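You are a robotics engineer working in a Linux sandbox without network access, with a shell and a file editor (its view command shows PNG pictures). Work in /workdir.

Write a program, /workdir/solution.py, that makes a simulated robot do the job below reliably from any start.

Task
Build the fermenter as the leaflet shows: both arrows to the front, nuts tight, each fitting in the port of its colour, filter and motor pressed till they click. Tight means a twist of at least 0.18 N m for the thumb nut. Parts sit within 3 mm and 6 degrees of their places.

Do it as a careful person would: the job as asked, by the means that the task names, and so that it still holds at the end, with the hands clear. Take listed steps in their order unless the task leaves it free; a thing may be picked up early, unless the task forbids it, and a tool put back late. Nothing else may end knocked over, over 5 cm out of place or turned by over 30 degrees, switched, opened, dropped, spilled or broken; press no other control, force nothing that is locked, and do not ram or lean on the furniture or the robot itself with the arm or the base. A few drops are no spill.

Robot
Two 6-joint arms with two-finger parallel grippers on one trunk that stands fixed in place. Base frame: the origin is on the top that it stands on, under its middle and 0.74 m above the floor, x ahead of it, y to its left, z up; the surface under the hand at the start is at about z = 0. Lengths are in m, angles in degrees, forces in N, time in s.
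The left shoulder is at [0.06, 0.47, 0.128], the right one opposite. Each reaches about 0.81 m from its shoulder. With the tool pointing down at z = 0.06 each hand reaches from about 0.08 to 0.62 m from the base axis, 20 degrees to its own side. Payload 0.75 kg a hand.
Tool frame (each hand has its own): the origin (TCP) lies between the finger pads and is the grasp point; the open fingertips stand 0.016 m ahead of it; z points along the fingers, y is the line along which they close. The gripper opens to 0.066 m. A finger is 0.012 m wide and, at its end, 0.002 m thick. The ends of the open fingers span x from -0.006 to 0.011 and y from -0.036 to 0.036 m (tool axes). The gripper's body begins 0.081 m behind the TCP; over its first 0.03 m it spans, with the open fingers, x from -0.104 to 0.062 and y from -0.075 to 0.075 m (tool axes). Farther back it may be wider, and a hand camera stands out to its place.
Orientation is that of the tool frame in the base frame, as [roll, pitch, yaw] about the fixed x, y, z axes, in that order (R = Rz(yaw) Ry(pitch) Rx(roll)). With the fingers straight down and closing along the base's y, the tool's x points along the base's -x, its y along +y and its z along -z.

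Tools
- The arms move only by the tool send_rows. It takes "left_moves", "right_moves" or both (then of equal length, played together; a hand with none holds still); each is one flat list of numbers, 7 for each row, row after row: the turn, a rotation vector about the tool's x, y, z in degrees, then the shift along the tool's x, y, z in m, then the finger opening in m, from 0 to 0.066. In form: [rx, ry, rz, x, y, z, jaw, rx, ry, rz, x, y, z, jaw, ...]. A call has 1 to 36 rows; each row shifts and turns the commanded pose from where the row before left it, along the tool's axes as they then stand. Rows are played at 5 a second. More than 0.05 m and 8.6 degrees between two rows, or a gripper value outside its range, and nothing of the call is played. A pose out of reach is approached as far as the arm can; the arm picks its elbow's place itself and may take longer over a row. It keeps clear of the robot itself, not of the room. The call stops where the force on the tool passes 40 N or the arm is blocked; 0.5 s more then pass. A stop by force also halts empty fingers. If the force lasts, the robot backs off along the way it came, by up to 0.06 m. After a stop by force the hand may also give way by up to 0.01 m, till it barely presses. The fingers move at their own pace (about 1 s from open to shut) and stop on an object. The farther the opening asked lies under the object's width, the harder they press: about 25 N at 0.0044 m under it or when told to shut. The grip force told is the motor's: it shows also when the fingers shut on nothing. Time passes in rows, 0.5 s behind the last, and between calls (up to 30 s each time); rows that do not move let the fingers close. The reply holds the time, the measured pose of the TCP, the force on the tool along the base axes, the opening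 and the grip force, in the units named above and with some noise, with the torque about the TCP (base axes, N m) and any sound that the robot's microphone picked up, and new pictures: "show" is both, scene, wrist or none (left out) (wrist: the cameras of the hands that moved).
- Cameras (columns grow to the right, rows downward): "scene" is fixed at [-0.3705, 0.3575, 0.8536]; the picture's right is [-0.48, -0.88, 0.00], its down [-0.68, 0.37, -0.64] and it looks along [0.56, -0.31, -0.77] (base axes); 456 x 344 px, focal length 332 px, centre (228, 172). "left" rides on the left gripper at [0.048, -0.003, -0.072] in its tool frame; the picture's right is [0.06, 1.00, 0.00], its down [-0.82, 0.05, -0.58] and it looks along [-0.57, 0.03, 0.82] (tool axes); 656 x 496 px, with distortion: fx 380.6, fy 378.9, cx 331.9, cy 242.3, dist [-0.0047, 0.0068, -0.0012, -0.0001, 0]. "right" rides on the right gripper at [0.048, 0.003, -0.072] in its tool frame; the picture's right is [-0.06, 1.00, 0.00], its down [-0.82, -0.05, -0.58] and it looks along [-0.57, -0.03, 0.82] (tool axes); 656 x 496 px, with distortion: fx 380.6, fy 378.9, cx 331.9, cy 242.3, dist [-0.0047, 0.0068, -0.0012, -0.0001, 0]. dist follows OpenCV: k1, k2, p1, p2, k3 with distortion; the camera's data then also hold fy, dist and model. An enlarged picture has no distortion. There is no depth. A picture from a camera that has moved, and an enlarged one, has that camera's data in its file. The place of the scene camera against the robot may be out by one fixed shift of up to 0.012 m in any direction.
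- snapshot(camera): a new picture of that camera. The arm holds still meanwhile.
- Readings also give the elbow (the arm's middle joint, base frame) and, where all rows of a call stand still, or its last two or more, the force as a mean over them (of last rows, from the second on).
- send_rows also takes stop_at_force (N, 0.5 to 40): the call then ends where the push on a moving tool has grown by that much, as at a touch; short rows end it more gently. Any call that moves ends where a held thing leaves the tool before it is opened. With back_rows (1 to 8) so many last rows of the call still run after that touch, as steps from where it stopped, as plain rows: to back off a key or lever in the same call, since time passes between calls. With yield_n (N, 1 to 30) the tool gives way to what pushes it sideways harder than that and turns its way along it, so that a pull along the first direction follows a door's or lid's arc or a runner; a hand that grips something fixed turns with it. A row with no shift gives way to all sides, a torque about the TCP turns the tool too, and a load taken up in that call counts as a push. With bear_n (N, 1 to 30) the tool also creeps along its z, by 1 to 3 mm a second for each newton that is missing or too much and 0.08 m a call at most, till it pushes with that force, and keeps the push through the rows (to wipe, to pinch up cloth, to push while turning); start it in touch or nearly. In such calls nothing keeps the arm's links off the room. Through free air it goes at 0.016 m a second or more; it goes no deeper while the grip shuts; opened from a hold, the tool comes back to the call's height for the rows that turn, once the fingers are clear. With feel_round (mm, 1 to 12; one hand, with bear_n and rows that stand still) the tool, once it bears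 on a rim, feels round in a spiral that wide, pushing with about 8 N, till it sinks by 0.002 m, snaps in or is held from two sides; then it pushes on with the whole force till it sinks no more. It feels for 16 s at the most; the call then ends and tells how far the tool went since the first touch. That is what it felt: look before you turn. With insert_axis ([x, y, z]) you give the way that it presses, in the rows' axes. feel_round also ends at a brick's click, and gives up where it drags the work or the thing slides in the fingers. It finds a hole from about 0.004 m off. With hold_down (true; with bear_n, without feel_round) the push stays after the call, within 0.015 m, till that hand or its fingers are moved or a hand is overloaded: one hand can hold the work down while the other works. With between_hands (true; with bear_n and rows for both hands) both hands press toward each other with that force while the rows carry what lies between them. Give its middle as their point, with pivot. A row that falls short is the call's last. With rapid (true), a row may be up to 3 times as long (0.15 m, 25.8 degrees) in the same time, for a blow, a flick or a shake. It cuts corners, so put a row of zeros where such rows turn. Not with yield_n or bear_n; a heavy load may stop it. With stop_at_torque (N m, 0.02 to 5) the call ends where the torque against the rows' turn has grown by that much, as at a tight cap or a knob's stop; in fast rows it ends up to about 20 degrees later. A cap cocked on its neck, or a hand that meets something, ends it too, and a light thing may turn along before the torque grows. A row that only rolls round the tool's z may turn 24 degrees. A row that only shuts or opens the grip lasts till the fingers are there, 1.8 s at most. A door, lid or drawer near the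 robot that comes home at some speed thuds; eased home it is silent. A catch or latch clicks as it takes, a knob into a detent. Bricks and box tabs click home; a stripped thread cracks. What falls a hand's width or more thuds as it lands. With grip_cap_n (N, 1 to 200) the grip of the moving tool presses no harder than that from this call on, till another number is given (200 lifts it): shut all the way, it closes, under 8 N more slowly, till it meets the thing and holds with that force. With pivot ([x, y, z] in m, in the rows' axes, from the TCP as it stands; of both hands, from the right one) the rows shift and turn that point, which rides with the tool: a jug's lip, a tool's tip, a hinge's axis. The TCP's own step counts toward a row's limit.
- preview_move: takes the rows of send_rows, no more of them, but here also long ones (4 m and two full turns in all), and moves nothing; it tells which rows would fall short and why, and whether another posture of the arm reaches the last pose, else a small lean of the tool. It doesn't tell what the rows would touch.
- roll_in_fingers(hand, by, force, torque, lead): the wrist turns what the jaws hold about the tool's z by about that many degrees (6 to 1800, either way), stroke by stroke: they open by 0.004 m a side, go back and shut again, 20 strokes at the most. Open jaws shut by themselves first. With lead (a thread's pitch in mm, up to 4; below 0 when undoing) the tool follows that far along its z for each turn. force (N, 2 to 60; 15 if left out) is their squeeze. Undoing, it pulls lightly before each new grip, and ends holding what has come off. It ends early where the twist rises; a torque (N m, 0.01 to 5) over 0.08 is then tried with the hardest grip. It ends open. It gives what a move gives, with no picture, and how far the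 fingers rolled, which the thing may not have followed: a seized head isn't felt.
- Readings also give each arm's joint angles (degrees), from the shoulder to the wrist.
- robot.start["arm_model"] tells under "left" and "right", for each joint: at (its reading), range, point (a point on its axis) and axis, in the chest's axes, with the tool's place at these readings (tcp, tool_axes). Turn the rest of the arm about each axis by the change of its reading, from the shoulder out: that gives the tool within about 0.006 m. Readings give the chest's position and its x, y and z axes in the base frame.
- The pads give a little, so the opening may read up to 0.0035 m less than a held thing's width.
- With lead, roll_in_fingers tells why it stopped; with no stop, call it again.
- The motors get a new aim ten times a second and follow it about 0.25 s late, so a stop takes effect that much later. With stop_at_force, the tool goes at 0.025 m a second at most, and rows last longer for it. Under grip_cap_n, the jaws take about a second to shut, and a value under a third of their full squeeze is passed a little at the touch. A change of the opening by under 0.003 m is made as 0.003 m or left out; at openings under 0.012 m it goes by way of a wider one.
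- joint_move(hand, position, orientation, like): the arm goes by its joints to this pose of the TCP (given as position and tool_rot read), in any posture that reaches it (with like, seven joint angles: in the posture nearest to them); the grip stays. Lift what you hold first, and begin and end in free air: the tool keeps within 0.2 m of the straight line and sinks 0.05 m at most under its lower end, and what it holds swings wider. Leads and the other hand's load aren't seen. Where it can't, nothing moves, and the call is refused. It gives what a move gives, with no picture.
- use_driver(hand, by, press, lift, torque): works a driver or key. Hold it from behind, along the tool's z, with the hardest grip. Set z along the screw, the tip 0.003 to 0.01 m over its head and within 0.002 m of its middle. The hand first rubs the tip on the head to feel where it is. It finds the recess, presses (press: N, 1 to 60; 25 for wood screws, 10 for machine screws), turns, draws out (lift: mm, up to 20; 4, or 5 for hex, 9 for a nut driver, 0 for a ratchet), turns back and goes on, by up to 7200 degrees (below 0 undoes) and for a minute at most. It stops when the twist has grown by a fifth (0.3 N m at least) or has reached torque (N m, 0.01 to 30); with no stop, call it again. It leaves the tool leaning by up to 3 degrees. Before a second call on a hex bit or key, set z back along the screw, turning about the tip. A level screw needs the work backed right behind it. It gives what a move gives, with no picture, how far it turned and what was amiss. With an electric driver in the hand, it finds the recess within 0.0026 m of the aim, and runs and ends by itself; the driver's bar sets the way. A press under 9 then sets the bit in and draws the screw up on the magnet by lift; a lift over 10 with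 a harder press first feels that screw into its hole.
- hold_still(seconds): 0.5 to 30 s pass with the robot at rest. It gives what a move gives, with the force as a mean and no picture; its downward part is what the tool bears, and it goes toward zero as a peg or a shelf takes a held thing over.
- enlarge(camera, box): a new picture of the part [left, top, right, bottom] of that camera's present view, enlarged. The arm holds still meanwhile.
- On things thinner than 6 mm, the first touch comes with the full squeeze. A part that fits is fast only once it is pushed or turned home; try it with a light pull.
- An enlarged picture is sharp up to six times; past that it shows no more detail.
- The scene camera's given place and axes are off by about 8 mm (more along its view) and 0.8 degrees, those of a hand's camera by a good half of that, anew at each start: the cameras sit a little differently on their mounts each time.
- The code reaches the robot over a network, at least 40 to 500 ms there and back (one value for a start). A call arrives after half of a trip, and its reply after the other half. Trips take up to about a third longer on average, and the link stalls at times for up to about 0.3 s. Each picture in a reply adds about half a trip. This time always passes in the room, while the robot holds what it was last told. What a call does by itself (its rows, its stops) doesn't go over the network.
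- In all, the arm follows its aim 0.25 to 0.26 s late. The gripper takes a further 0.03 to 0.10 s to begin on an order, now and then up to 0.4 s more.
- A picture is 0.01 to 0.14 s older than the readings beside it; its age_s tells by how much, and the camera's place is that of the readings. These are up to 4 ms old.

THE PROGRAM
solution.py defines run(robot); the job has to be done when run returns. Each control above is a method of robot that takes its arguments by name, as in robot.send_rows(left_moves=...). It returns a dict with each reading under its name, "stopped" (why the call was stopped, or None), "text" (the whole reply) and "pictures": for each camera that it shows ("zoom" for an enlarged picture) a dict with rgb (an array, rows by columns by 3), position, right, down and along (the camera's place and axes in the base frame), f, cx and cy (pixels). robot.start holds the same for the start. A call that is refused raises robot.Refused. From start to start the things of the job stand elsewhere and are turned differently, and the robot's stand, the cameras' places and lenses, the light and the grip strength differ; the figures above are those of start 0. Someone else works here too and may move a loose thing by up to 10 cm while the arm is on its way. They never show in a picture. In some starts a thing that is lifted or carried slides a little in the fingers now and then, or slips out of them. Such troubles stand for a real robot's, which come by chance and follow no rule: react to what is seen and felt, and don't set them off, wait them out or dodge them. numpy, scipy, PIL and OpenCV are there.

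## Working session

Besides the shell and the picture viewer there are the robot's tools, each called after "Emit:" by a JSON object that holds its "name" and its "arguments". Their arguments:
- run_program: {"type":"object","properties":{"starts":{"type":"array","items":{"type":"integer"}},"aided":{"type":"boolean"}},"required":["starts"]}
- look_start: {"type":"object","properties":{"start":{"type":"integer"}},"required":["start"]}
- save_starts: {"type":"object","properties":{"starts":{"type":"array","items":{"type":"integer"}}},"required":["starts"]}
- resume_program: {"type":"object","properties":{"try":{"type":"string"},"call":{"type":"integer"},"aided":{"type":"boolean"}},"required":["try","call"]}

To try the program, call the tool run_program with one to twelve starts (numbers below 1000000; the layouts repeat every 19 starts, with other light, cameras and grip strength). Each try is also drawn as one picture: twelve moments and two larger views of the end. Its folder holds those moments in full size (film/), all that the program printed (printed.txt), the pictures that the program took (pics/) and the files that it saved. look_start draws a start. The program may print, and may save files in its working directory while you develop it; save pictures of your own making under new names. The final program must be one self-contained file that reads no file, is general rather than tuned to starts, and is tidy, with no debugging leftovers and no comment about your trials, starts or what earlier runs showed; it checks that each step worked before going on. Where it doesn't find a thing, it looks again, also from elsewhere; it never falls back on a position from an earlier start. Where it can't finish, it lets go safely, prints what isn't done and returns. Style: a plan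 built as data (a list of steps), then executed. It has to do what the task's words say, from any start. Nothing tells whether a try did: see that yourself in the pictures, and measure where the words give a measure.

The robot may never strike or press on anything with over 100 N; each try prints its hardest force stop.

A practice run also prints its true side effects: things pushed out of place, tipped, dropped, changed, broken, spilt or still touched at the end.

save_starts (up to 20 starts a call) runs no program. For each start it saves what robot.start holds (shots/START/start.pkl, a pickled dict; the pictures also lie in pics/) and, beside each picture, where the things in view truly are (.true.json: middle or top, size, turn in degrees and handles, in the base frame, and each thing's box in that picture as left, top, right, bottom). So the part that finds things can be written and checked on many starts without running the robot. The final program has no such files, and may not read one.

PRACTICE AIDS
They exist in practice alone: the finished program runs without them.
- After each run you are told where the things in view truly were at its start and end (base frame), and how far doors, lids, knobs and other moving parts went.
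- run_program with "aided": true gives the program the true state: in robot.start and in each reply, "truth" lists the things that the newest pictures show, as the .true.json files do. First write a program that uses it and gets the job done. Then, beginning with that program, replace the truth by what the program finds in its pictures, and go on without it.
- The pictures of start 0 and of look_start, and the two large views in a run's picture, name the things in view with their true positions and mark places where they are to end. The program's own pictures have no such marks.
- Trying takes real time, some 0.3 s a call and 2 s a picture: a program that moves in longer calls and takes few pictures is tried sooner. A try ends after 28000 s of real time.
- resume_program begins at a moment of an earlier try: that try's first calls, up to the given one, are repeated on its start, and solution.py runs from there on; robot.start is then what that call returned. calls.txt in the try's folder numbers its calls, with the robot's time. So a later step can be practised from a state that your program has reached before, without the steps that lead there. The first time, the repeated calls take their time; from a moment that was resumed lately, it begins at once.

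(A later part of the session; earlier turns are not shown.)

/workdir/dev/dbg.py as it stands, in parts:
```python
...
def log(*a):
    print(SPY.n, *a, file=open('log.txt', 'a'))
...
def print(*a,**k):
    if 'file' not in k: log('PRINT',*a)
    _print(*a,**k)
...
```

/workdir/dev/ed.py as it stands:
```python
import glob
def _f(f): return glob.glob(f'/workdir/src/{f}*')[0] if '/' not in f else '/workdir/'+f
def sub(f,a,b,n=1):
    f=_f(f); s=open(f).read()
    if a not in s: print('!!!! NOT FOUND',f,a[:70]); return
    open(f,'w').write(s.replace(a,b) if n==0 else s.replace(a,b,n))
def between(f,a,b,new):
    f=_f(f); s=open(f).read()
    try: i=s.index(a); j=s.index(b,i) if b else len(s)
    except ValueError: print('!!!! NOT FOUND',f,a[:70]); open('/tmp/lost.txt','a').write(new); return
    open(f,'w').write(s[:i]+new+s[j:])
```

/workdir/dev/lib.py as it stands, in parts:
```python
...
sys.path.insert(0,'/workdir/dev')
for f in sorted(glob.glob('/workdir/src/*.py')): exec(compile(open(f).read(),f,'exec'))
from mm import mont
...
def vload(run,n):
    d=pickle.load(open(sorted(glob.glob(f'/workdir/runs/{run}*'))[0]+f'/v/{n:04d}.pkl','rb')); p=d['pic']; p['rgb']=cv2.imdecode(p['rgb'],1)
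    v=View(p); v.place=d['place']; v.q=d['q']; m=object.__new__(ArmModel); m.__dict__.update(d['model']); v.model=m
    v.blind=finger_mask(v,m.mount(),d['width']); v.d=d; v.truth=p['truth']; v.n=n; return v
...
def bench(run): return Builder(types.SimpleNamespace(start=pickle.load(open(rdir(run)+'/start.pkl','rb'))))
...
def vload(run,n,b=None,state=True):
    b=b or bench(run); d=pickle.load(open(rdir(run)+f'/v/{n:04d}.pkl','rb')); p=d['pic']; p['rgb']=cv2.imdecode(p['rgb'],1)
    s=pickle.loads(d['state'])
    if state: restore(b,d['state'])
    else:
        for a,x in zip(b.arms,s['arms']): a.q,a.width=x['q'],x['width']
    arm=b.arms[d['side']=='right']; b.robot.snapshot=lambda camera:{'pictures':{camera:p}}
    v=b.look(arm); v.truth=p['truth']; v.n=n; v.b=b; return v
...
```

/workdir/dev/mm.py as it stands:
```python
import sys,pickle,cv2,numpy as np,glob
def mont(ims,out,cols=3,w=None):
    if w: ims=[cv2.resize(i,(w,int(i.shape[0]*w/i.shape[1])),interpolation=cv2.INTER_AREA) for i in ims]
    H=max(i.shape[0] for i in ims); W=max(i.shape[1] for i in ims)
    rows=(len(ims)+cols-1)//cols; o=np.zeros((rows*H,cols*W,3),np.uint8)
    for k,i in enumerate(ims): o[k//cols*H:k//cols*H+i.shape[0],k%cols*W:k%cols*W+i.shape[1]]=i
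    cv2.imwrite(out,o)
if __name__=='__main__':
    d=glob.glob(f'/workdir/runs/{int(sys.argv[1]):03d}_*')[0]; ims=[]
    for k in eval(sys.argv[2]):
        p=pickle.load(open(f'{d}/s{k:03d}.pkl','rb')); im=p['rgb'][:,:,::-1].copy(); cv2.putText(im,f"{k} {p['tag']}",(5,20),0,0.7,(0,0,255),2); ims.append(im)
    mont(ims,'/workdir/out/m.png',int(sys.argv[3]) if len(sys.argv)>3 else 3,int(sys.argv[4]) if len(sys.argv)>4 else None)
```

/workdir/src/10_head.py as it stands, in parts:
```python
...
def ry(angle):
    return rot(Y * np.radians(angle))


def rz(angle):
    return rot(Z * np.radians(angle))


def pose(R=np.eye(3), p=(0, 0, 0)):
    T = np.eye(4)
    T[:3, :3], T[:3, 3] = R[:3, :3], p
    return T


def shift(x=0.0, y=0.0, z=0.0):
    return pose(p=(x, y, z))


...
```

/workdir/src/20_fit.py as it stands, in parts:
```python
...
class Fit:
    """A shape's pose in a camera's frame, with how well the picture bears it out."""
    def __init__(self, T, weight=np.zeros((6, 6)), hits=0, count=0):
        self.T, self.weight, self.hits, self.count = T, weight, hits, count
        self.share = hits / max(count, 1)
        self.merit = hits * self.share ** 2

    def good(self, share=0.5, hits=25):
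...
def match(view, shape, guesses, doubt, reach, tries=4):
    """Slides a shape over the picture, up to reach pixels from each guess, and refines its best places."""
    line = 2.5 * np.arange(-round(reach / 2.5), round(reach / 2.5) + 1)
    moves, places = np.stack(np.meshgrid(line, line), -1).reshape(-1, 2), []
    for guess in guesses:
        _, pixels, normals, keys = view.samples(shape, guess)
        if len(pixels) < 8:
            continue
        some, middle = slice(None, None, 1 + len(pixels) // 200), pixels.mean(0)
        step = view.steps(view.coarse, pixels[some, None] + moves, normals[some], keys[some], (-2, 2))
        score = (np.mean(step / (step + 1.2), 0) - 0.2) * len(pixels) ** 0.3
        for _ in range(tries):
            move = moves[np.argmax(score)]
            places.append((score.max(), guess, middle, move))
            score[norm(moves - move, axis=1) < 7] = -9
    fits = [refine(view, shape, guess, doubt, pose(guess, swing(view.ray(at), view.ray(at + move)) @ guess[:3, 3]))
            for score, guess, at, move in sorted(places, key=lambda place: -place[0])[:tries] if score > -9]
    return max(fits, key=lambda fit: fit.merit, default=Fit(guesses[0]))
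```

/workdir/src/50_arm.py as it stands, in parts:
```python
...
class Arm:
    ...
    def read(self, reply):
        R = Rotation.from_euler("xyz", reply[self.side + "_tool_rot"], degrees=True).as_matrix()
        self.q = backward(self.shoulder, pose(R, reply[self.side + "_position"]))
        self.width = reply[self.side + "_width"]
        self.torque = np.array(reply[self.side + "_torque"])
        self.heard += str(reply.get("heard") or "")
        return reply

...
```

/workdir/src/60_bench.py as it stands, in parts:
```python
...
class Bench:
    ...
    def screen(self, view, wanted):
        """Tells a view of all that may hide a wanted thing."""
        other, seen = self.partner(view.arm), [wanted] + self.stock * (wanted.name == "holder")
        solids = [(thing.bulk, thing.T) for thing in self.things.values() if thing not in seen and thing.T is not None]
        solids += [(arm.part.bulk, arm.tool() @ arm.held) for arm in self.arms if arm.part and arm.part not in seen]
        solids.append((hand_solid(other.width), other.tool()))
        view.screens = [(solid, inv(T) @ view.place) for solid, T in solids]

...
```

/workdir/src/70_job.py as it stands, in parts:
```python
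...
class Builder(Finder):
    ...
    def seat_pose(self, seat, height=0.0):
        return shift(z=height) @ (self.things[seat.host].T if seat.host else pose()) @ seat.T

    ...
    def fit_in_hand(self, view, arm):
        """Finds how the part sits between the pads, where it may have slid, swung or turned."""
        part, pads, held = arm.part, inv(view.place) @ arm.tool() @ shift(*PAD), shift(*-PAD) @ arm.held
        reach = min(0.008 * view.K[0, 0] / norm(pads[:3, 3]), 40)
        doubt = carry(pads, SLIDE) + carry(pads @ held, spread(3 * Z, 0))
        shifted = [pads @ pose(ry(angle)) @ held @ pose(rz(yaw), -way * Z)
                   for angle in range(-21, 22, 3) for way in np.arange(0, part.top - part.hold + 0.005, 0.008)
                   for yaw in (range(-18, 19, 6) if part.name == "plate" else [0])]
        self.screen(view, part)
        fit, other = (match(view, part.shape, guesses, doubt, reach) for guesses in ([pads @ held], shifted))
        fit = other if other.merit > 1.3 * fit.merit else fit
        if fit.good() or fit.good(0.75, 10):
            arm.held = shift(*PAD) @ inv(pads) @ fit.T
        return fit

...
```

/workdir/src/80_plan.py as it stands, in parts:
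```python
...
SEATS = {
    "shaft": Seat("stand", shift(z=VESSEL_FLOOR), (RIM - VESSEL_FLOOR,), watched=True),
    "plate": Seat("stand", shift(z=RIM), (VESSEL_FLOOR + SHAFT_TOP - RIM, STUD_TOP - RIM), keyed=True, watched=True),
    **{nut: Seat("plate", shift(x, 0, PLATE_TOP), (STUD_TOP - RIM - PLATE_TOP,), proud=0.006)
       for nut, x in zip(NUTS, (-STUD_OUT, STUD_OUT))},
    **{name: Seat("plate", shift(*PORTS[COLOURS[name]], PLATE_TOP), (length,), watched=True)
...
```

View /workdir/out/m0.png

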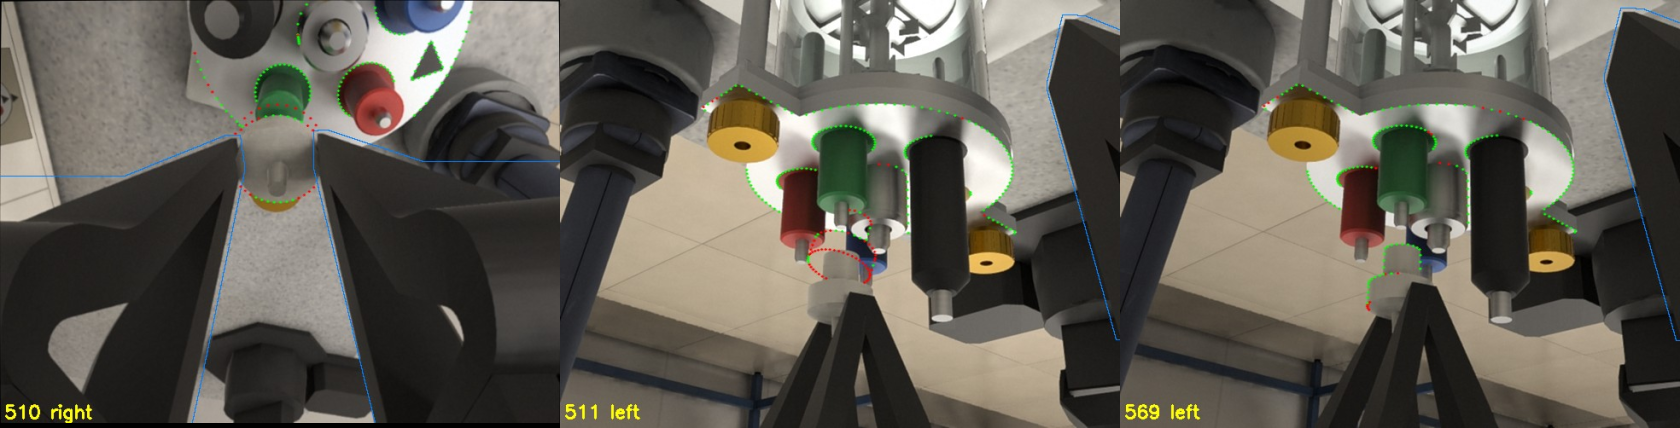

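View /workdir/out/m.png

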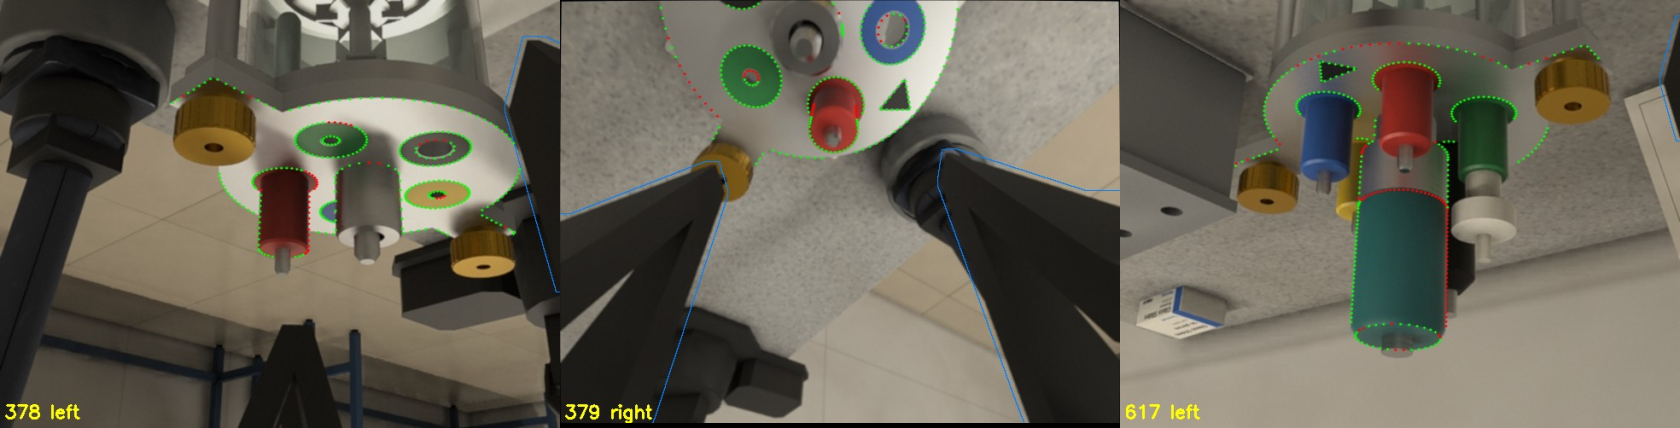

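```bash
cd /workdir && python - <<'E'
exec(open('/workdir/dev/ed.py').read())
between('70','        shifted = [pads','        fit = other if','''        yaws = range(-18, 19, 6) if part.name == "plate" else [0]
        swung = [pads @ pose(ry(angle)) @ held @ pose(rz(yaw)) for angle in range(-21, 22, 3) for yaw in yaws]
        slid = [swung @ shift(z=-way) for way in np.arange(0, part.top - part.hold + 0.004, 0.008)]
        self.screen(view, part)
        fit = match(view, part.shape, [pads @ held], doubt, reach)
        other = max((match(view, part.shape, guesses, doubt, 0.7 * reach) for guesses in slid), key=Fit.merit)
''')
import re,glob
sub('20','''        self.merit = hits * self.share ** 2
''','''
    def merit(self):
        return self.hits * self.share ** 2
''')
for f in glob.glob('/workdir/src/*.py'):
    s=open(f).read()
    s=s.replace('key=lambda fit: fit.merit','key=Fit.merit')
    s=re.sub(r'(?<!Fit)\.merit\b(?!\()','.merit()',s)
    open(f,'w').write(s)
E
grep -n "merit" src/*.py | cut -c1-170
cat > dev/h2.py <<'E'
"""confirm scores for empty and filled seats"""
exec(open('/workdir/dev/lib.py').read())
import collections
S=collections.defaultdict(list)
for d in sorted(sum([glob.glob(f'/workdir/runs/{p}*') for p in sys.argv[1].split(',')],[])):
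    run=d.split('/')[-1]; b=bench(run); todo={}
    for l in open(d+'/log.txt'):
        m=re.match(r'(\d+)\s+fit (.) (plate|stand) (\d+)/(\d+)',l)
        if m and int(m[4])>50: todo[int(m[1])]=m[3]
    for n,host in todo.items():
        v=vload(run,n,b); H=b.things[host]
        if H not in b.built: continue
        f=b.fit(v,H,[H.T],0.0015,0.3,0.0015,0.1); v.place=H.T@inv(f.T)
        for name,seat in SEATS.items():
            p=b.things[name]
            if seat.host!=host or (name=='filter' and b.things['green'] not in b.built): continue
            T=b.seat_pose(seat,0 if p in b.built else seat.proud); there=p.T is not None and norm((p.T-T)[:3,3])<0.012
            f=b.fit(v,p,[T],0.001,1,0.003,1)
            S[name.split()[-1],there].append((f.share,f.hits,f.count,f'{run[-3:]}#{n}'))
for k,v in sorted(S.items()):
    ok=lambda x:(x[0]>=0.5 and x[1]>=18) or (x[0]>=0.7 and x[1]>=14)
    w=sorted([x for x in v if x[2]>=20],reverse=not k[1])
    print(k[0],'there' if k[1] else 'empty',f'pass {sum(map(ok,v))}/{len(v)} (seen {len(w)})',*[f'{x[1]}/{x[2]}@{x[3]}' for x in w[:4]])
E
(python dev/h2.py 042_start11,042_start130,042_start131 > out/h1a.txt &  python dev/h1.py 039 0.018 12 > out/h1b.txt;  python dev/h1.py 042_start13,042_start14 0 0 v | grep -A1 "filter\|nut" >> out/h1b.txt; wait); cat out/h1a.txt; echo; cat out/h1b.txt
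```

```text
src/20_fit.py:181:    def merit(self):
src/20_fit.py:247:    return max(fits, key=Fit.merit, default=Fit(guesses[0]))
src/60_bench.py:93:        best = max(fits, key=Fit.merit)
src/60_bench.py:131:            fit = wider if wider.good(0.6) and wider.merit() > 1.5 * fit.merit() else fit
src/65_find.py:44:        best = max(fits, key=Fit.merit, default=Fit(pose()))
src/65_find.py:47:            best = max((self.fit(view, thing, [T], 0.001, reach=1) for T in both_ways), key=Fit.merit)
src/65_find.py:52:        view, fit = max(((view, self.spot(view, thing)) for view in views), key=lambda pair: pair[1].merit())
src/70_job.py:142:        other = max((match(view, part.shape, guesses, doubt, 0.7 * reach) for guesses in slid), key=Fit.merit)
src/70_job.py:143:        fit = other if other.merit() > 1.3 * fit.merit() else fit
blue empty pass 6/67 (seen 49) 18/24@112#383 19/26@131#364 19/29@115#367 19/31@115#352
blue there pass 72/97 (seen 76) 11/29@115#424 13/32@130#448 11/20@131#510 11/20@131#538
condenser empty pass 4/114 (seen 93) 28/34@130#506 27/48@131#483 24/46@131#484 23/46@130#505
condenser there pass 36/50 (seen 36) 27/51@130#538 15/21@115#543 35/45@112#520 35/45@115#531
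filter empty pass 0/29 (seen 26) 23/63@119#516 21/58@112#519 25/74@112#520 18/59@119#515
filter there pass 26/31 (seen 25) 47/71@119#538 56/71@115#617 28/35@119#601 57/71@130#612
green empty pass 3/99 (seen 73) 17/24@119#186 20/40@131#450 20/40@112#383 17/34@112#197
green there pass 47/65 (seen 54) 12/28@131#510 15/32@131#568 17/36@115#518 15/30@112#519
motor empty pass 3/153 (seen 145) 86/128@119#560 31/49@131#483 39/62@112#493 32/72@115#453
motor there pass 11/11 (seen 11) 84/154@115#617 94/154@130#669 76/122@115#603 96/154@130#654
nut empty pass 0/29 (seen 26) 21/65@130#114 21/76@119#113 18/68@131#108 21/84@131#232
nut there pass 233/299 (seen 233) 15/24@119#561 38/58@130#478 51/77@115#257 51/76@119#586
plate empty pass 1/19 (seen 19) 29/53@119#45 27/56@130#47 41/110@115#50 63/249@131#52
red empty pass 0/50 (seen 29) 14/40@131#364 13/41@112#383 10/40@130#386 10/40@115#352
red there pass 100/114 (seen 96) 21/40@112#580 22/40@115#577 19/34@115#378 20/35@115#438
shaft empty pass 0/6 (seen 6) 14/26@131#52 12/25@119#45 11/25@130#47 10/25@115#50
shaft there pass 10/13 (seen 12) 10/20@130#82 11/20@131#78 15/25@130#66 14/20@130#65
yellow empty pass 2/82 (seen 63) 14/25@112#366 22/41@131#426 21/40@112#438 19/41@130#252
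yellow there pass 56/82 (seen 45) 22/40@112#580 23/40@131#629 23/39@115#577 26/41@130#462

shaft 12 / 12 t 1.2 1.3
plate 12 / 12 t 4.0 4.1
nut 20 / 24 t 0.6 0.6 82:s5a10e1,1[53/55] 83:s4a8e2,2[52/58] 84:s3a10e2,2[52/57] 86:s4a-9e2,-2[53/58]
red 12 / 12 t 1.2 1.2
blue 12 / 12 t 1.2 1.2
yellow 12 / 12 t 1.2 1.2
green 12 / 12 t 1.2 1.2
condenser 12 / 12 t 1.2 1.2
filter 12 / 12 t 0.8 0.6
motor 12 / 12 t 1.3 1.3
nut 12 / 12 t 0.6 0.6
   base 47/58[,0,-1,0,1,1,-9] | 63/74[,0,0,0,1,0,-6] | 47/56[,0,1,0,0,-1,-5] | 61/75[,0,1,0,-2,0,-5] | 50/56[,0,1,0,0,0,-4] | 68/75[,0,0,0,0,0,-4] | 54/58[,0,0,0,2,0,-5] | 63/71[,0,0,0,-1,0,-6] | 54/56[,0,1,0,0,0,-6] | 54/61[,0,0,0,0,0,-5] | 53/57[,0,1,0,0,0,-4] | 58/62[,0,1,0,0,0,-6]
--
filter 6 / 6 t 0.8 0.8
   base 27/35[,0,0,0,-1,-1,-7] | 32/41[,0,,0,,0,,0,,0,-11] | 26/33[,0,,0,,0,,0,,0,-10] | 26/35[,0,0,0,0,0,-8] | 29/32[,0,0,0,-1,0,-8] | 41/41[,0,,0,,0,,0,,0,-12]
```

```bash
cd /workdir && cat src/*.py > solution.py && python -c "import solution; print('ok')" && wc -l solution.py && awk 'length>120' solution.py | wc -l && sed -n 1,520p solution.py
```

```text
ok
1843 solution.py
0
"""Builds the fermenter of the leaflet with two soft arms.

The arms' readings are only roughly true, so every grasp and every insertion
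is steered by the hand cameras: edge models of the parts are fitted to the
pictures, which tells both where the hand is and how a part sits in it.
Lengths are in metres; angles are in degrees unless a name says otherwise.
"""
from contextlib import suppress
from functools import cache
from typing import NamedTuple

import cv2
import numpy as np
from numpy.linalg import inv, norm
from scipy.ndimage import map_coordinates, minimum_filter1d
from scipy.sparse.csgraph import shortest_path
from scipy.spatial.transform import Rotation

# ------------------------------------------------------------------ geometry

X, Y, Z = np.eye(3)


def unit(v):
    return v / np.maximum(norm(v, axis=-1, keepdims=True), 1e-12)


def rot(radians):
    return cv2.Rodrigues(np.array(radians, float))[0]


def rotvec(R):
    return Rotation.from_matrix(R[:3, :3]).as_rotvec()


def rx(angle):
    return rot(X * np.radians(angle))


def ry(angle):
    return rot(Y * np.radians(angle))


def rz(angle):
    return rot(Z * np.radians(angle))


def pose(R=np.eye(3), p=(0, 0, 0)):
    T = np.eye(4)
    T[:3, :3], T[:3, 3] = R[:3, :3], p
    return T


def shift(x=0.0, y=0.0, z=0.0):
    return pose(p=(x, y, z))


def apply(T, points):
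    return np.asarray(points, float) @ T[:3, :3].T + T[:3, 3]


def twist(T):
    """A pose as six numbers: its rotation vector (radians) and its shift."""
    return np.r_[rotvec(T), T[:3, 3]]


def untwist(v):
    return pose(rot(v[:3]), v[3:])


def heading(v):
    return np.degrees(np.arctan2(v[1], v[0]))


def angle_between(a, b):
    return np.degrees(np.arctan2(norm(np.cross(a, b)), np.dot(a, b)))


def swing(a, b):
    """The least rotation that turns direction a into direction b."""
    return rot(unit(np.cross(a, b)) * np.radians(angle_between(a, b)))


def adjoint(T):
    """Carries a small twist from the frame T into the frame that T is given in."""
    A = np.zeros((6, 6))
    A[:3, :3] = A[3:, 3:] = T[:3, :3]
    A[3:, :3] = np.cross(T[:3, 3], T[:3, :3].T).T
    return A


def spread(turn, move):
    """Covariance of a twist from its spreads in degrees and metres."""
    return np.diag(np.r_[np.radians(turn) * np.ones(3), move * np.ones(3)] ** 2)


def carry(T, covariance):
    """A twist's covariance, carried from the frame T into the frame that T is given in."""
    return adjoint(T) @ covariance @ adjoint(T).T


# --------------------------------------------------------------- edge models

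# The step in Lab colour that is met on going into a face of each kind.
KEYS = {
    "any": (0, 0, 0), "dark": (-1, 0, 0), "bright": (1, 0, 0),
    "red": (0, 0.85, 0.53), "green": (0, -0.87, 0.5), "blue": (0, 0.25, -0.97),
    "yellow": (0, 0, 1), "brass": (0, 0.22, 0.97), "teal": (0, -0.93, -0.36),
}


class Solid:
    """Upright drums (x, y, low, high, radius), blocks (two corners) and flat rings (z, inner, outer)."""

    def __init__(self, drums=(), blocks=(), rings=()):
        self.drums, self.blocks, self.rings = list(drums), list(blocks), list(rings)

    def hides(self, points, eye, margin):
        """Which points lie behind or in the solid, grown by margin."""
        ray = eye - points
        ray[np.abs(ray) < 1e-9] = 1e-9
        hidden = np.zeros(len(points), bool)
        for *at, low, high, radius in self.drums:
            ends = (np.array([[low - margin], [high + margin]]) - points[:, 2]) / ray[:, 2]
            first, last = np.maximum(ends.min(0), 0), np.minimum(ends.max(0), 1)
            off = points[:, :2] - at
            nearest = np.clip(-np.sum(off * ray[:, :2], 1) / np.sum(ray[:, :2] ** 2, 1), first, last)
            hidden |= (first < last) & (norm(off + nearest[:, None] * ray[:, :2], axis=1) < radius + margin)
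        for low, high in self.blocks:
            ends = (np.array([np.subtract(low, margin), np.add(high, margin)])[:, None] - points) / ray
            hidden |= np.maximum(ends.min(0).max(1), 0) < np.minimum(ends.max(0).min(1), 1)
        for z, inner, outer in self.rings:
            t = (z - points[:, 2]) / ray[:, 2]
            r = norm(points[:, :2] + t[:, None] * ray[:, :2], axis=1)
            hidden |= (t > 1e-3) & (t < 1) & (r > inner - margin) & (r < outer + margin)
        return hidden

    def distance(self, points):
        gaps = [np.stack([np.hypot(points[..., 0] - x, points[..., 1] - y) - radius,
                          np.abs(points[..., 2] - (low + high) / 2) - (high - low) / 2], -1)
                for x, y, low, high, radius in self.drums]
        gaps += [np.maximum(low - points, points - high) for low, high in self.blocks]
        return np.min([norm(np.maximum(gap, 0), axis=-1) + np.minimum(gap.max(-1), 0) for gap in gaps], axis=0)

    def balls(self):
        """Balls (x, y, z, radius) that fill the drums."""
        balls = []
        for x, y, low, high, radius in self.drums:
            size = min(radius, (high - low) / 2)
            for z in np.linspace(low + size, high - size, 1 + int(np.ceil((high - low - 2 * size) / 0.012))):
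                for a in np.linspace(0, 2 * np.pi, 1 + int(np.ceil(12 * (1 - size / radius))), endpoint=False):
                    balls.append((x + (radius - size) * np.cos(a), y + (radius - size) * np.sin(a), z, size))
        return np.array(balls)


class Shape:
    """The edges of a part, and the solid that hides some of them, in the part's frame."""

    def __init__(self):
        self.edges = np.zeros((0, 15))  # point, tangent, way into the keyed face, key, side from which it shows
        self.walls, self.solid = [], Solid()

    def add(self, points, tangents, inward, key, side=(0, 0, 0)):
        self.edges = np.vstack([self.edges, np.hstack(np.broadcast_arrays(points, tangents, inward, KEYS[key], side))])

    def circle(self, at, z, radius, key="any", n=32, half=0, arc=(0, 360), inward=None):
        """A level circle; half is 1 for only its near side, -1 for only its far side."""
        a = np.radians(arc[0] + (arc[1] - arc[0]) * (np.arange(n) + 0.5) / n)
        out = np.c_[np.cos(a), np.sin(a), 0 * a]
        self.add(np.r_[at, z] + radius * out, np.cross(Z, out), -out if inward is None else inward, key, half * out)

    def line(self, a, b, key="any", n=10, up=Z):
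        """A straight edge; seen from above, its keyed face lies on its left."""
        a, b = np.array(a, float), np.array(b, float)
        along = unit(b - a)
        self.add(a + np.outer((np.arange(n) + 0.5) / n, b - a), along, np.cross(up, along), key)

    def cylinder(self, at, low, high, radius, key="any", n=10):
        """An upright solid cylinder, with n samples on either outline of its wall."""
        self.walls.append((np.array(at, float), low, high, radius, key, n))
        self.solid.drums.append((*at, low, high, radius))

    def outline(self, eye):
        """The edge samples that a camera at eye can see."""
        rows = [self.edges]
        for at, low, high, radius, key, n in self.walls:
            to_eye = eye[:2] - at
            opening = np.arccos(min(1.0, radius / max(norm(to_eye), 1e-9)))
            for side in (-1, 1):
                a = np.arctan2(to_eye[1], to_eye[0]) + side * opening
                out = np.array([np.cos(a), np.sin(a), 0])
                row = np.tile(np.r_[np.r_[at, 0] + radius * out, Z, -out, KEYS[key], 0, 0, 0], (n, 1))
                row[:, 2] = low + (high - low) * (np.arange(n) + 0.5) / max(n, 1)
                rows.append(row)
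        edges = np.vstack(rows)
        facing = np.sum((eye - edges[:, :3]) * edges[:, 12:], axis=1) >= 0
        return edges[facing & ~self.solid.hides(edges[:, :3], eye, -0.0003)]


class View:
    """One picture, free of distortion, ready for edge searches."""

    def __init__(self, picture):
        f = picture["f"]
        self.K = np.array([[f, 0, picture["cx"] - 0.5], [0, picture.get("fy", f), picture["cy"] - 0.5], [0, 0, 1]])
        self.rgb = np.ascontiguousarray(picture["rgb"], np.uint8)
        if picture.get("dist") is not None:
            self.rgb = cv2.undistort(self.rgb, self.K, np.array(picture["dist"], float))
        self.size = np.array(self.rgb.shape[1::-1])
        self.lab = cv2.cvtColor(cv2.GaussianBlur(self.rgb.astype(np.float32) / 255, (0, 0), 0.8), cv2.COLOR_RGB2Lab)
        self.fine = [cv2.Sobel(self.lab, -1, 1 - k, k, scale=1 / 8) for k in (0, 1)]
        self.coarse = [cv2.GaussianBlur(slope, (0, 0), 1.5) for slope in self.fine]
        axes = np.array([picture["right"], picture["down"], picture["along"]], float).T
        self.told = pose(Rotation.from_matrix(axes).as_matrix(), picture["position"])
        self.place = self.told
        self.blind = np.zeros(self.rgb.shape[:2], bool)
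        self.screens = []  # solids that may stand in front, each with the camera's pose in its frame

    def project(self, points):
        points = np.asarray(points, float)
        return points[..., :2] / np.maximum(points[..., 2:], 1e-3) * np.diag(self.K)[:2] + self.K[:2, 2]

    def ray(self, pixel):
        pixel = np.asarray(pixel, float)
        flat = (pixel - self.K[:2, 2]) / np.diag(self.K)[:2]
        return unit(np.concatenate([flat, np.ones(flat.shape[:-1] + (1,))], axis=-1))

    def pixel(self, points):
        """Where points of the base frame show."""
        return self.project(apply(inv(self.place), points))

    def ground(self, pixel, z):
        """The point of the base frame at height z that a pixel shows."""
        ray = self.ray(pixel) @ self.place[:3, :3].T
        return self.place[:3, 3] + ray * (z - self.place[2, 3]) / np.minimum(ray[..., 2:], -1e-3)

    def shows(self, pixels):
        inside = np.all((pixels > 3) & (pixels < self.size - 4), axis=-1)
        at = np.clip(np.rint(pixels), 0, self.size - 1).astype(int)
        return inside & ~self.blind[at[..., 1], at[..., 0]]

    def unhidden(self, points):
        """Which points of the camera's frame show in the picture, with nothing in front."""
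        seen = (points[:, 2] > 0.02) & self.shows(self.project(points))
        for screen, into in self.screens:
            seen &= ~screen.hides(apply(into, points), into[:3, 3], 0.0015)
        return seen

    def sees(self, point):
        return self.unhidden(apply(inv(self.place), [point]))[0]

    def samples(self, shape, T):
        """Visible edge samples of a shape at pose T: point, pixel, inward normal, key."""
        edges = shape.outline(inv(T)[:3, 3])
        edges = edges[self.unhidden(apply(T, edges[:, :3]))]
        points = apply(T, edges[:, :3])
        pixels = self.project(points)
        along = self.project(points + 1e-4 * edges[:, 3:6] @ T[:3, :3].T) - pixels
        inward = self.project(points + 1e-4 * edges[:, 6:9] @ T[:3, :3].T) - pixels
        normals = unit(along[:, ::-1] * (1, -1))
        normals[np.sum(normals * inward, 1) < 0] *= -1
        return edges[:, :3], pixels, normals, edges[:, 9:12]

    def steps(self, slopes, pixels, normals, keys, stretch):
        """How sharply the colour steps as keyed along a stretch of edge, for several pixels of each sample."""
        along, across = (normals[:, ::-1] * (1, -1))[:, None], 0
        for offset in stretch:
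            at = (pixels + offset * along).astype(np.float32)
            for slope, share in zip(slopes, normals.T.astype(np.float32) / len(stretch)):
                across += cv2.remap(slope, at, None, cv2.INTER_LINEAR) * share[:, None, None]
        keyed = np.einsum("nmc,nc->nm", across, keys.astype(np.float32))
        return np.where(keys.any(1)[:, None], np.maximum(keyed, 0), np.abs(across[..., 0])) * self.shows(pixels)


class Fit:
    """A shape's pose in a camera's frame, with how well the picture bears it out."""

    def __init__(self, T, weight=np.zeros((6, 6)), hits=0, count=0):
        self.T, self.weight, self.hits, self.count = T, weight, hits, count
        self.share = hits / max(count, 1)

    def merit(self):
        return self.hits * self.share ** 2

    def good(self, share=0.5, hits=25):
        return self.share >= share and self.hits >= hits

    def refuted(self):
        """Whether enough of the shape is in view to tell that it isn't there."""
        return self.count >= 20 and self.share < 0.3 or self.count >= 60 and self.share < 0.4


def sensitivity(view, T, points, normals):
    """Pixels that each sample moves along its normal for a twist of the shape."""
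    seen = apply(T, points)
    pull = normals * np.diag(view.K)[:2] / seen[:, 2:]
    pull = np.c_[pull, -np.sum(pull * seen[:, :2], 1) / seen[:, 2]] @ T[:3, :3]
    return np.c_[np.cross(points, pull), pull]


def nearest_edges(view, pixels, normals, keys, width):
    """For each sample, the offset of the likeliest edge along its normal, and its strength."""
    offsets = np.arange(-2.5 * width - 1, 2.5 * width + 1.01, 0.5)
    line = pixels[:, None] + offsets[:, None] * normals[:, None]
    step = view.steps(view.fine, line, normals, keys, (-3, -1.5, 0, 1.5, 3))
    before, here, after = step[:, :-2], step[:, 1:-1], step[:, 2:]
    strength = here ** 2 / (here ** 2 + 2.0 ** 2) * ((here > before) & (here >= after) & (here > 0.6))
    best = np.arange(len(pixels)), np.argmax(strength * np.exp(-0.5 * (offsets[1:-1] / width) ** 2), axis=1)
    bend = np.minimum(before[best] - 2 * here[best] + after[best], -1e-6)
    return offsets[1:-1][best[1]] + np.clip(0.25 * (before[best] - after[best]) / bend, -0.25, 0.25), strength[best]


def refine(view, shape, guess, doubt, T, widths=(6, 4, 3, 2, 2, 1.4, 1, 1, 0.8)):
    """Pulls a shape from T onto the picture's edges; doubt is the guess's covariance in the camera's frame."""
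    prior = inv(carry(inv(guess), doubt))
    for width in widths:
        points, pixels, normals, keys = view.samples(shape, T)
        if len(points) < 8:
            return Fit(guess)
        offset, strength = nearest_edges(view, pixels, normals, keys, width)
        J, away, step = sensitivity(view, T, points, normals), twist(inv(guess) @ T), np.zeros(6)
        for _ in range(4):
            trust = np.sqrt(strength) / (1 + ((offset - J @ step) / width) ** 2) ** 2 / (1.5 * width) ** 2
            weight = (J.T * trust) @ J
            step = np.linalg.solve(weight + prior, (J.T * trust) @ offset - prior @ away)
        T = T @ untwist(step)
    hits = np.sum((np.abs(offset - J @ step) < 0.9) & (strength > 0.2))
    return Fit(T, weight, int(hits), len(points))


def match(view, shape, guesses, doubt, reach, tries=4):
    """Slides a shape over the picture, up to reach pixels from each guess, and refines its best places."""
    line = 2.5 * np.arange(-round(reach / 2.5), round(reach / 2.5) + 1)
    moves, places = np.stack(np.meshgrid(line, line), -1).reshape(-1, 2), []
    for guess in guesses:
        _, pixels, normals, keys = view.samples(shape, guess)
        if len(pixels) < 8:
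            continue
        some, middle = slice(None, None, 1 + len(pixels) // 200), pixels.mean(0)
        step = view.steps(view.coarse, pixels[some, None] + moves, normals[some], keys[some], (-2, 2))
        score = (np.mean(step / (step + 1.2), 0) - 0.2) * len(pixels) ** 0.3
        for _ in range(tries):
            move = moves[np.argmax(score)]
            places.append((score.max(), guess, middle, move))
            score[norm(moves - move, axis=1) < 7] = -9
    fits = [refine(view, shape, guess, doubt, pose(guess, swing(view.ray(at), view.ray(at + move)) @ guess[:3, 3]))
            for score, guess, at, move in sorted(places, key=lambda place: -place[0])[:tries] if score > -9]
    return max(fits, key=Fit.merit, default=Fit(guesses[0]))


# ----------------------------------------------------------------- the parts
# Each part has its axis along z. The stand's and the plate's arrows point along
# -y. A fitting has its origin where its collar rests on the plate or holder.

AXIS = (0.0, 0.0)
STAND_BASE, VESSEL_FLOOR, RIM, STUD_TOP, STUD_OUT = 0.030, 0.036, 0.138, 0.159, 0.078
PLATE_TOP, BOSS_TOP, PORT_OUT = 0.008, 0.034, 0.034
SHAFT_TOP, NUT_TOP, MOTOR_TOP, CAP_TOP, FILTER_TOP, HOLDER_TOP = 0.146, 0.0172, 0.077, 0.030, 0.0227, 0.104
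PORTS = {colour: rz(angle)[:2, 0] * PORT_OUT
         for colour, angle in dict(yellow=18, dark=90, green=162, red=234, blue=306).items()}
SLOTS = {name: np.array([0.055 * i, 0.028 * j]) for name, (i, j) in dict(
    red=(1, 1), blue=(0, 1), green=(-1, -1), yellow=(0, -1), filter=(1, -1), condenser=(-1, 1)).items()}
NUTS = ("first nut", "second nut")
COLOURS = dict(green="green", yellow="yellow", blue="blue", red="red", condenser="dark", filter="bright",
               motor="teal", **dict.fromkeys(NUTS, "brass"))
RODS = dict(yellow=(0.080, 0.003), blue=(0.085, 0.006), red=(0.085, 0.006), green=(0.090, 0.003),
            condenser=(0.020, 0.006))  # length and radius


def add_arrow(shape, tip, z):
    corners = [(0, -tip, z), (0.009, 0.012 - tip, z), (-0.009, 0.012 - tip, z)]
    for k in range(3):
        shape.line(corners[k - 1], corners[k], "dark", 6)


def add_flange(shape, top, lug_end, lug_side):
    """The round flange with two lugs that the stand and the plate share."""
    for side in (0, 180):
        shape.circle(AXIS, top, 0.06, n=44, arc=(side + 13, side + 167))
        lug = np.array([[0.061, -lug_side, top], [lug_end, -lug_side, top],
                        [lug_end, lug_side, top], [0.061, lug_side, top]]) @ rz(side).T
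        for a, b in zip(lug, lug[1:]):
            shape.line(a, b, n=8)
        shape.solid.blocks.append((lug.min(0) - 0.008 * Z, lug.max(0)))


def stand_shape():
    shape = Shape()
    corners = np.array([[-0.095, -0.08, 0], [0.095, -0.08, 0], [0.095, 0.08, 0], [-0.095, 0.08, 0]])
    for a, b in zip(corners, np.roll(corners, -1, 0)):
        points, along = a + np.outer(np.linspace(0.06, 0.94, 24), b - a), unit(b - a)
        inward = np.cross(Z, along)
        shape.add(points + 0.0008 * inward + STAND_BASE * Z, along, inward, "bright", inward)
    add_arrow(shape, 0.074, STAND_BASE)
    add_flange(shape, RIM, 0.086, 0.008)
    shape.cylinder(AXIS, STAND_BASE, RIM - 0.016, 0.052, n=0)
    shape.circle(AXIS, RIM, 0.051, n=48, half=-1)
    shape.circle(AXIS, RIM - 0.003, 0.048, n=64)
    shape.solid.rings += [(RIM, 0.051, 0.06), (RIM - 0.003, 0.048, 0.06), (RIM - 0.008, 0.048, 0.06)]
    for x in (-STUD_OUT, STUD_OUT):
        shape.cylinder((x, 0), STAND_BASE, RIM - 0.008, 0.006, n=14)
        shape.circle((x, 0), STAND_BASE, 0.006, n=10, half=1)
        shape.cylinder((x, 0), RIM, STUD_TOP - 0.002, 0.003, n=5)
    return shape


def plate_shape():
    shape = Shape()
    for colour, bore in dict(yellow=0.0034, dark=0.0073, green=0.0032, red=0.0061, blue=0.0061).items():
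        shape.circle(PORTS[colour], PLATE_TOP, 0.0133, colour, 40)
        shape.circle(PORTS[colour], PLATE_TOP, bore, n=14)
    add_flange(shape, PLATE_TOP, 0.090, 0.012)
    add_arrow(shape, 0.057, PLATE_TOP)
    shape.cylinder(AXIS, 0, PLATE_TOP, 0.06, n=0)
    shape.cylinder(AXIS, PLATE_TOP, BOSS_TOP - 0.001, 0.013, n=6)
    shape.circle(AXIS, PLATE_TOP, 0.013, n=20, half=1)
    for x in (-STUD_OUT, STUD_OUT):
        shape.circle((x, 0), PLATE_TOP, 0.0036, n=10)
    return shape


def shaft_shape():
    shape = Shape()
    shape.circle(AXIS, 0.004, 0.047, n=72)
    shape.circle(AXIS, 0.004, 0.040, n=60)
    shape.cylinder(AXIS, 0.075, SHAFT_TOP - 0.005, 0.005, n=18)
    shape.circle(AXIS, SHAFT_TOP, 0.0025, n=10, half=-1)
    shape.cylinder(AXIS, 0.02, 0.065, 0.019, n=0)
    return shape


def nut_shape():
    shape = Shape()
    shape.cylinder(AXIS, 0.0058, NUT_TOP, 0.0136, "brass", 4)
    shape.circle(AXIS, NUT_TOP, 0.0133, "brass", 64, half=-1)
    shape.circle(AXIS, NUT_TOP, 0.0133, n=48, half=1)
    shape.circle(AXIS, 0.0058, 0.0136, "brass", 64, half=1)
    for z in (0, NUT_TOP):
        shape.circle(AXIS, z, 0.0033, n=20)
    shape.solid = Solid(rings=[(NUT_TOP, 0.0027, 0.05)])
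    return shape


def motor_shape():
    shape = Shape()
    shape.cylinder(AXIS, 0.024, MOTOR_TOP - 0.004, 0.018, "teal", 28)
    shape.cylinder(AXIS, 0, 0.024, 0.018, n=10)
    shape.circle(AXIS, 0.024, 0.018, "teal", 64, half=1, inward=Z)
    shape.circle(AXIS, 0, 0.018, n=48)
    shape.circle(AXIS, MOTOR_TOP, 0.016, n=32)
    return shape


def leaflet_shape():
    shape, sheet = Shape(), pose(rx(61), (0, -0.1, 0.007))
    outline = [(-0.21, 0.28), (-0.21, 0), (0.21, 0), (0.21, 0.28)]
    picture = [(0.06, 0.012), (0.14, 0.012), (0.14, 0.081), (0.06, 0.081), (0.06, 0.012)]
    for corners, key in ((outline, "bright"), (picture, "dark"), ([(0, 0.01), (0, 0.27)], "any"),
                         ([(-0.2, 0.098), (0.2, 0.098)], "any")):
        corners = apply(sheet, np.c_[corners, np.zeros(len(corners))])
        for a, b in zip(corners, corners[1:]):
            shape.line(a, b, key, int(norm(b - a) / 0.006), sheet[:3, 2])
    return shape


def add_head(shape, name, at=AXIS, z=0.0):
    """What shows of a fitting above the plate or the holder."""
    if name == "condenser":
        shape.cylinder(at, z, z + 0.058, 0.0114, "dark", 20)
        shape.circle(at, z, 0.0114, "dark", 36, half=1)
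        shape.circle(at, z + 0.058, 0.0114, "dark", 20, half=-1)
        shape.cylinder(at, z, z + 0.074, 0.005, n=0)
    elif name == "filter":
        shape.cylinder(at, z, z + 0.014, 0.007, n=5)
        shape.circle(at, z, 0.007, n=20, half=1)
        shape.cylinder(at, z + 0.014, z + FILTER_TOP, 0.0125, n=4)
        shape.circle(at, z + 0.014, 0.0125, n=32, half=1)
        shape.circle(at, z + FILTER_TOP, 0.0125, "bright", 44)
        shape.cylinder(at, z, z + 0.035, 0.003, n=0)
    else:
        shape.cylinder(at, z, z + CAP_TOP - 0.001, 0.0099, name, 12)
        shape.circle(at, z + 0.0003, 0.0099, name, 32, half=1)
        shape.circle(at, z + CAP_TOP - 0.001, 0.0099, name, 32, half=-1)
        shape.cylinder(at, z, z + 0.040, 0.0035, n=0)
    return shape


def fitting_shape(name):
    shape = add_head(Shape(), name)
    if name in RODS:
        length, radius = RODS[name]
        shape.cylinder(AXIS, 0.004 - length, 0, radius, n=int(length / 0.003))
        shape.circle(AXIS, -length, radius - 0.002, n=12, half=1)
    return shape


def holder_shape(stock):
    shape = Shape()
    corners = np.array([[-1, -1, 0], [1, -1, 0], [1, 1, 0], [-1, 1, 0]]) * (0.085, 0.055, 0) + HOLDER_TOP * Z
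    for k in range(4):
        shape.line(corners[k - 1], corners[k], n=20)
    for name, at in SLOTS.items():
        if name in stock:
            add_head(shape, name, at, HOLDER_TOP)
        elif name in RODS:
            shape.circle(at, HOLDER_TOP, RODS[name][1] + 0.0006, "dark", 20)
    return shape


# ---------------------------------------------------------------- kinematics
# Joints: waist, shoulder, elbow, forearm roll, wrist pitch, wrist roll.

UPPER_ARM, FOREARM, HAND, UPPER_ARM_SET = 0.30594, 0.3, 0.1997, 78.69
JOINT_LOW = np.array([-170, -100, 35, -120, 15, -170])
JOINT_HIGH = np.array([170, 66, 158, 120, 122, 170])


def euler(order, *angles):
    return Rotation.from_euler(order, np.stack(angles, -1), degrees=True).as_matrix()
```

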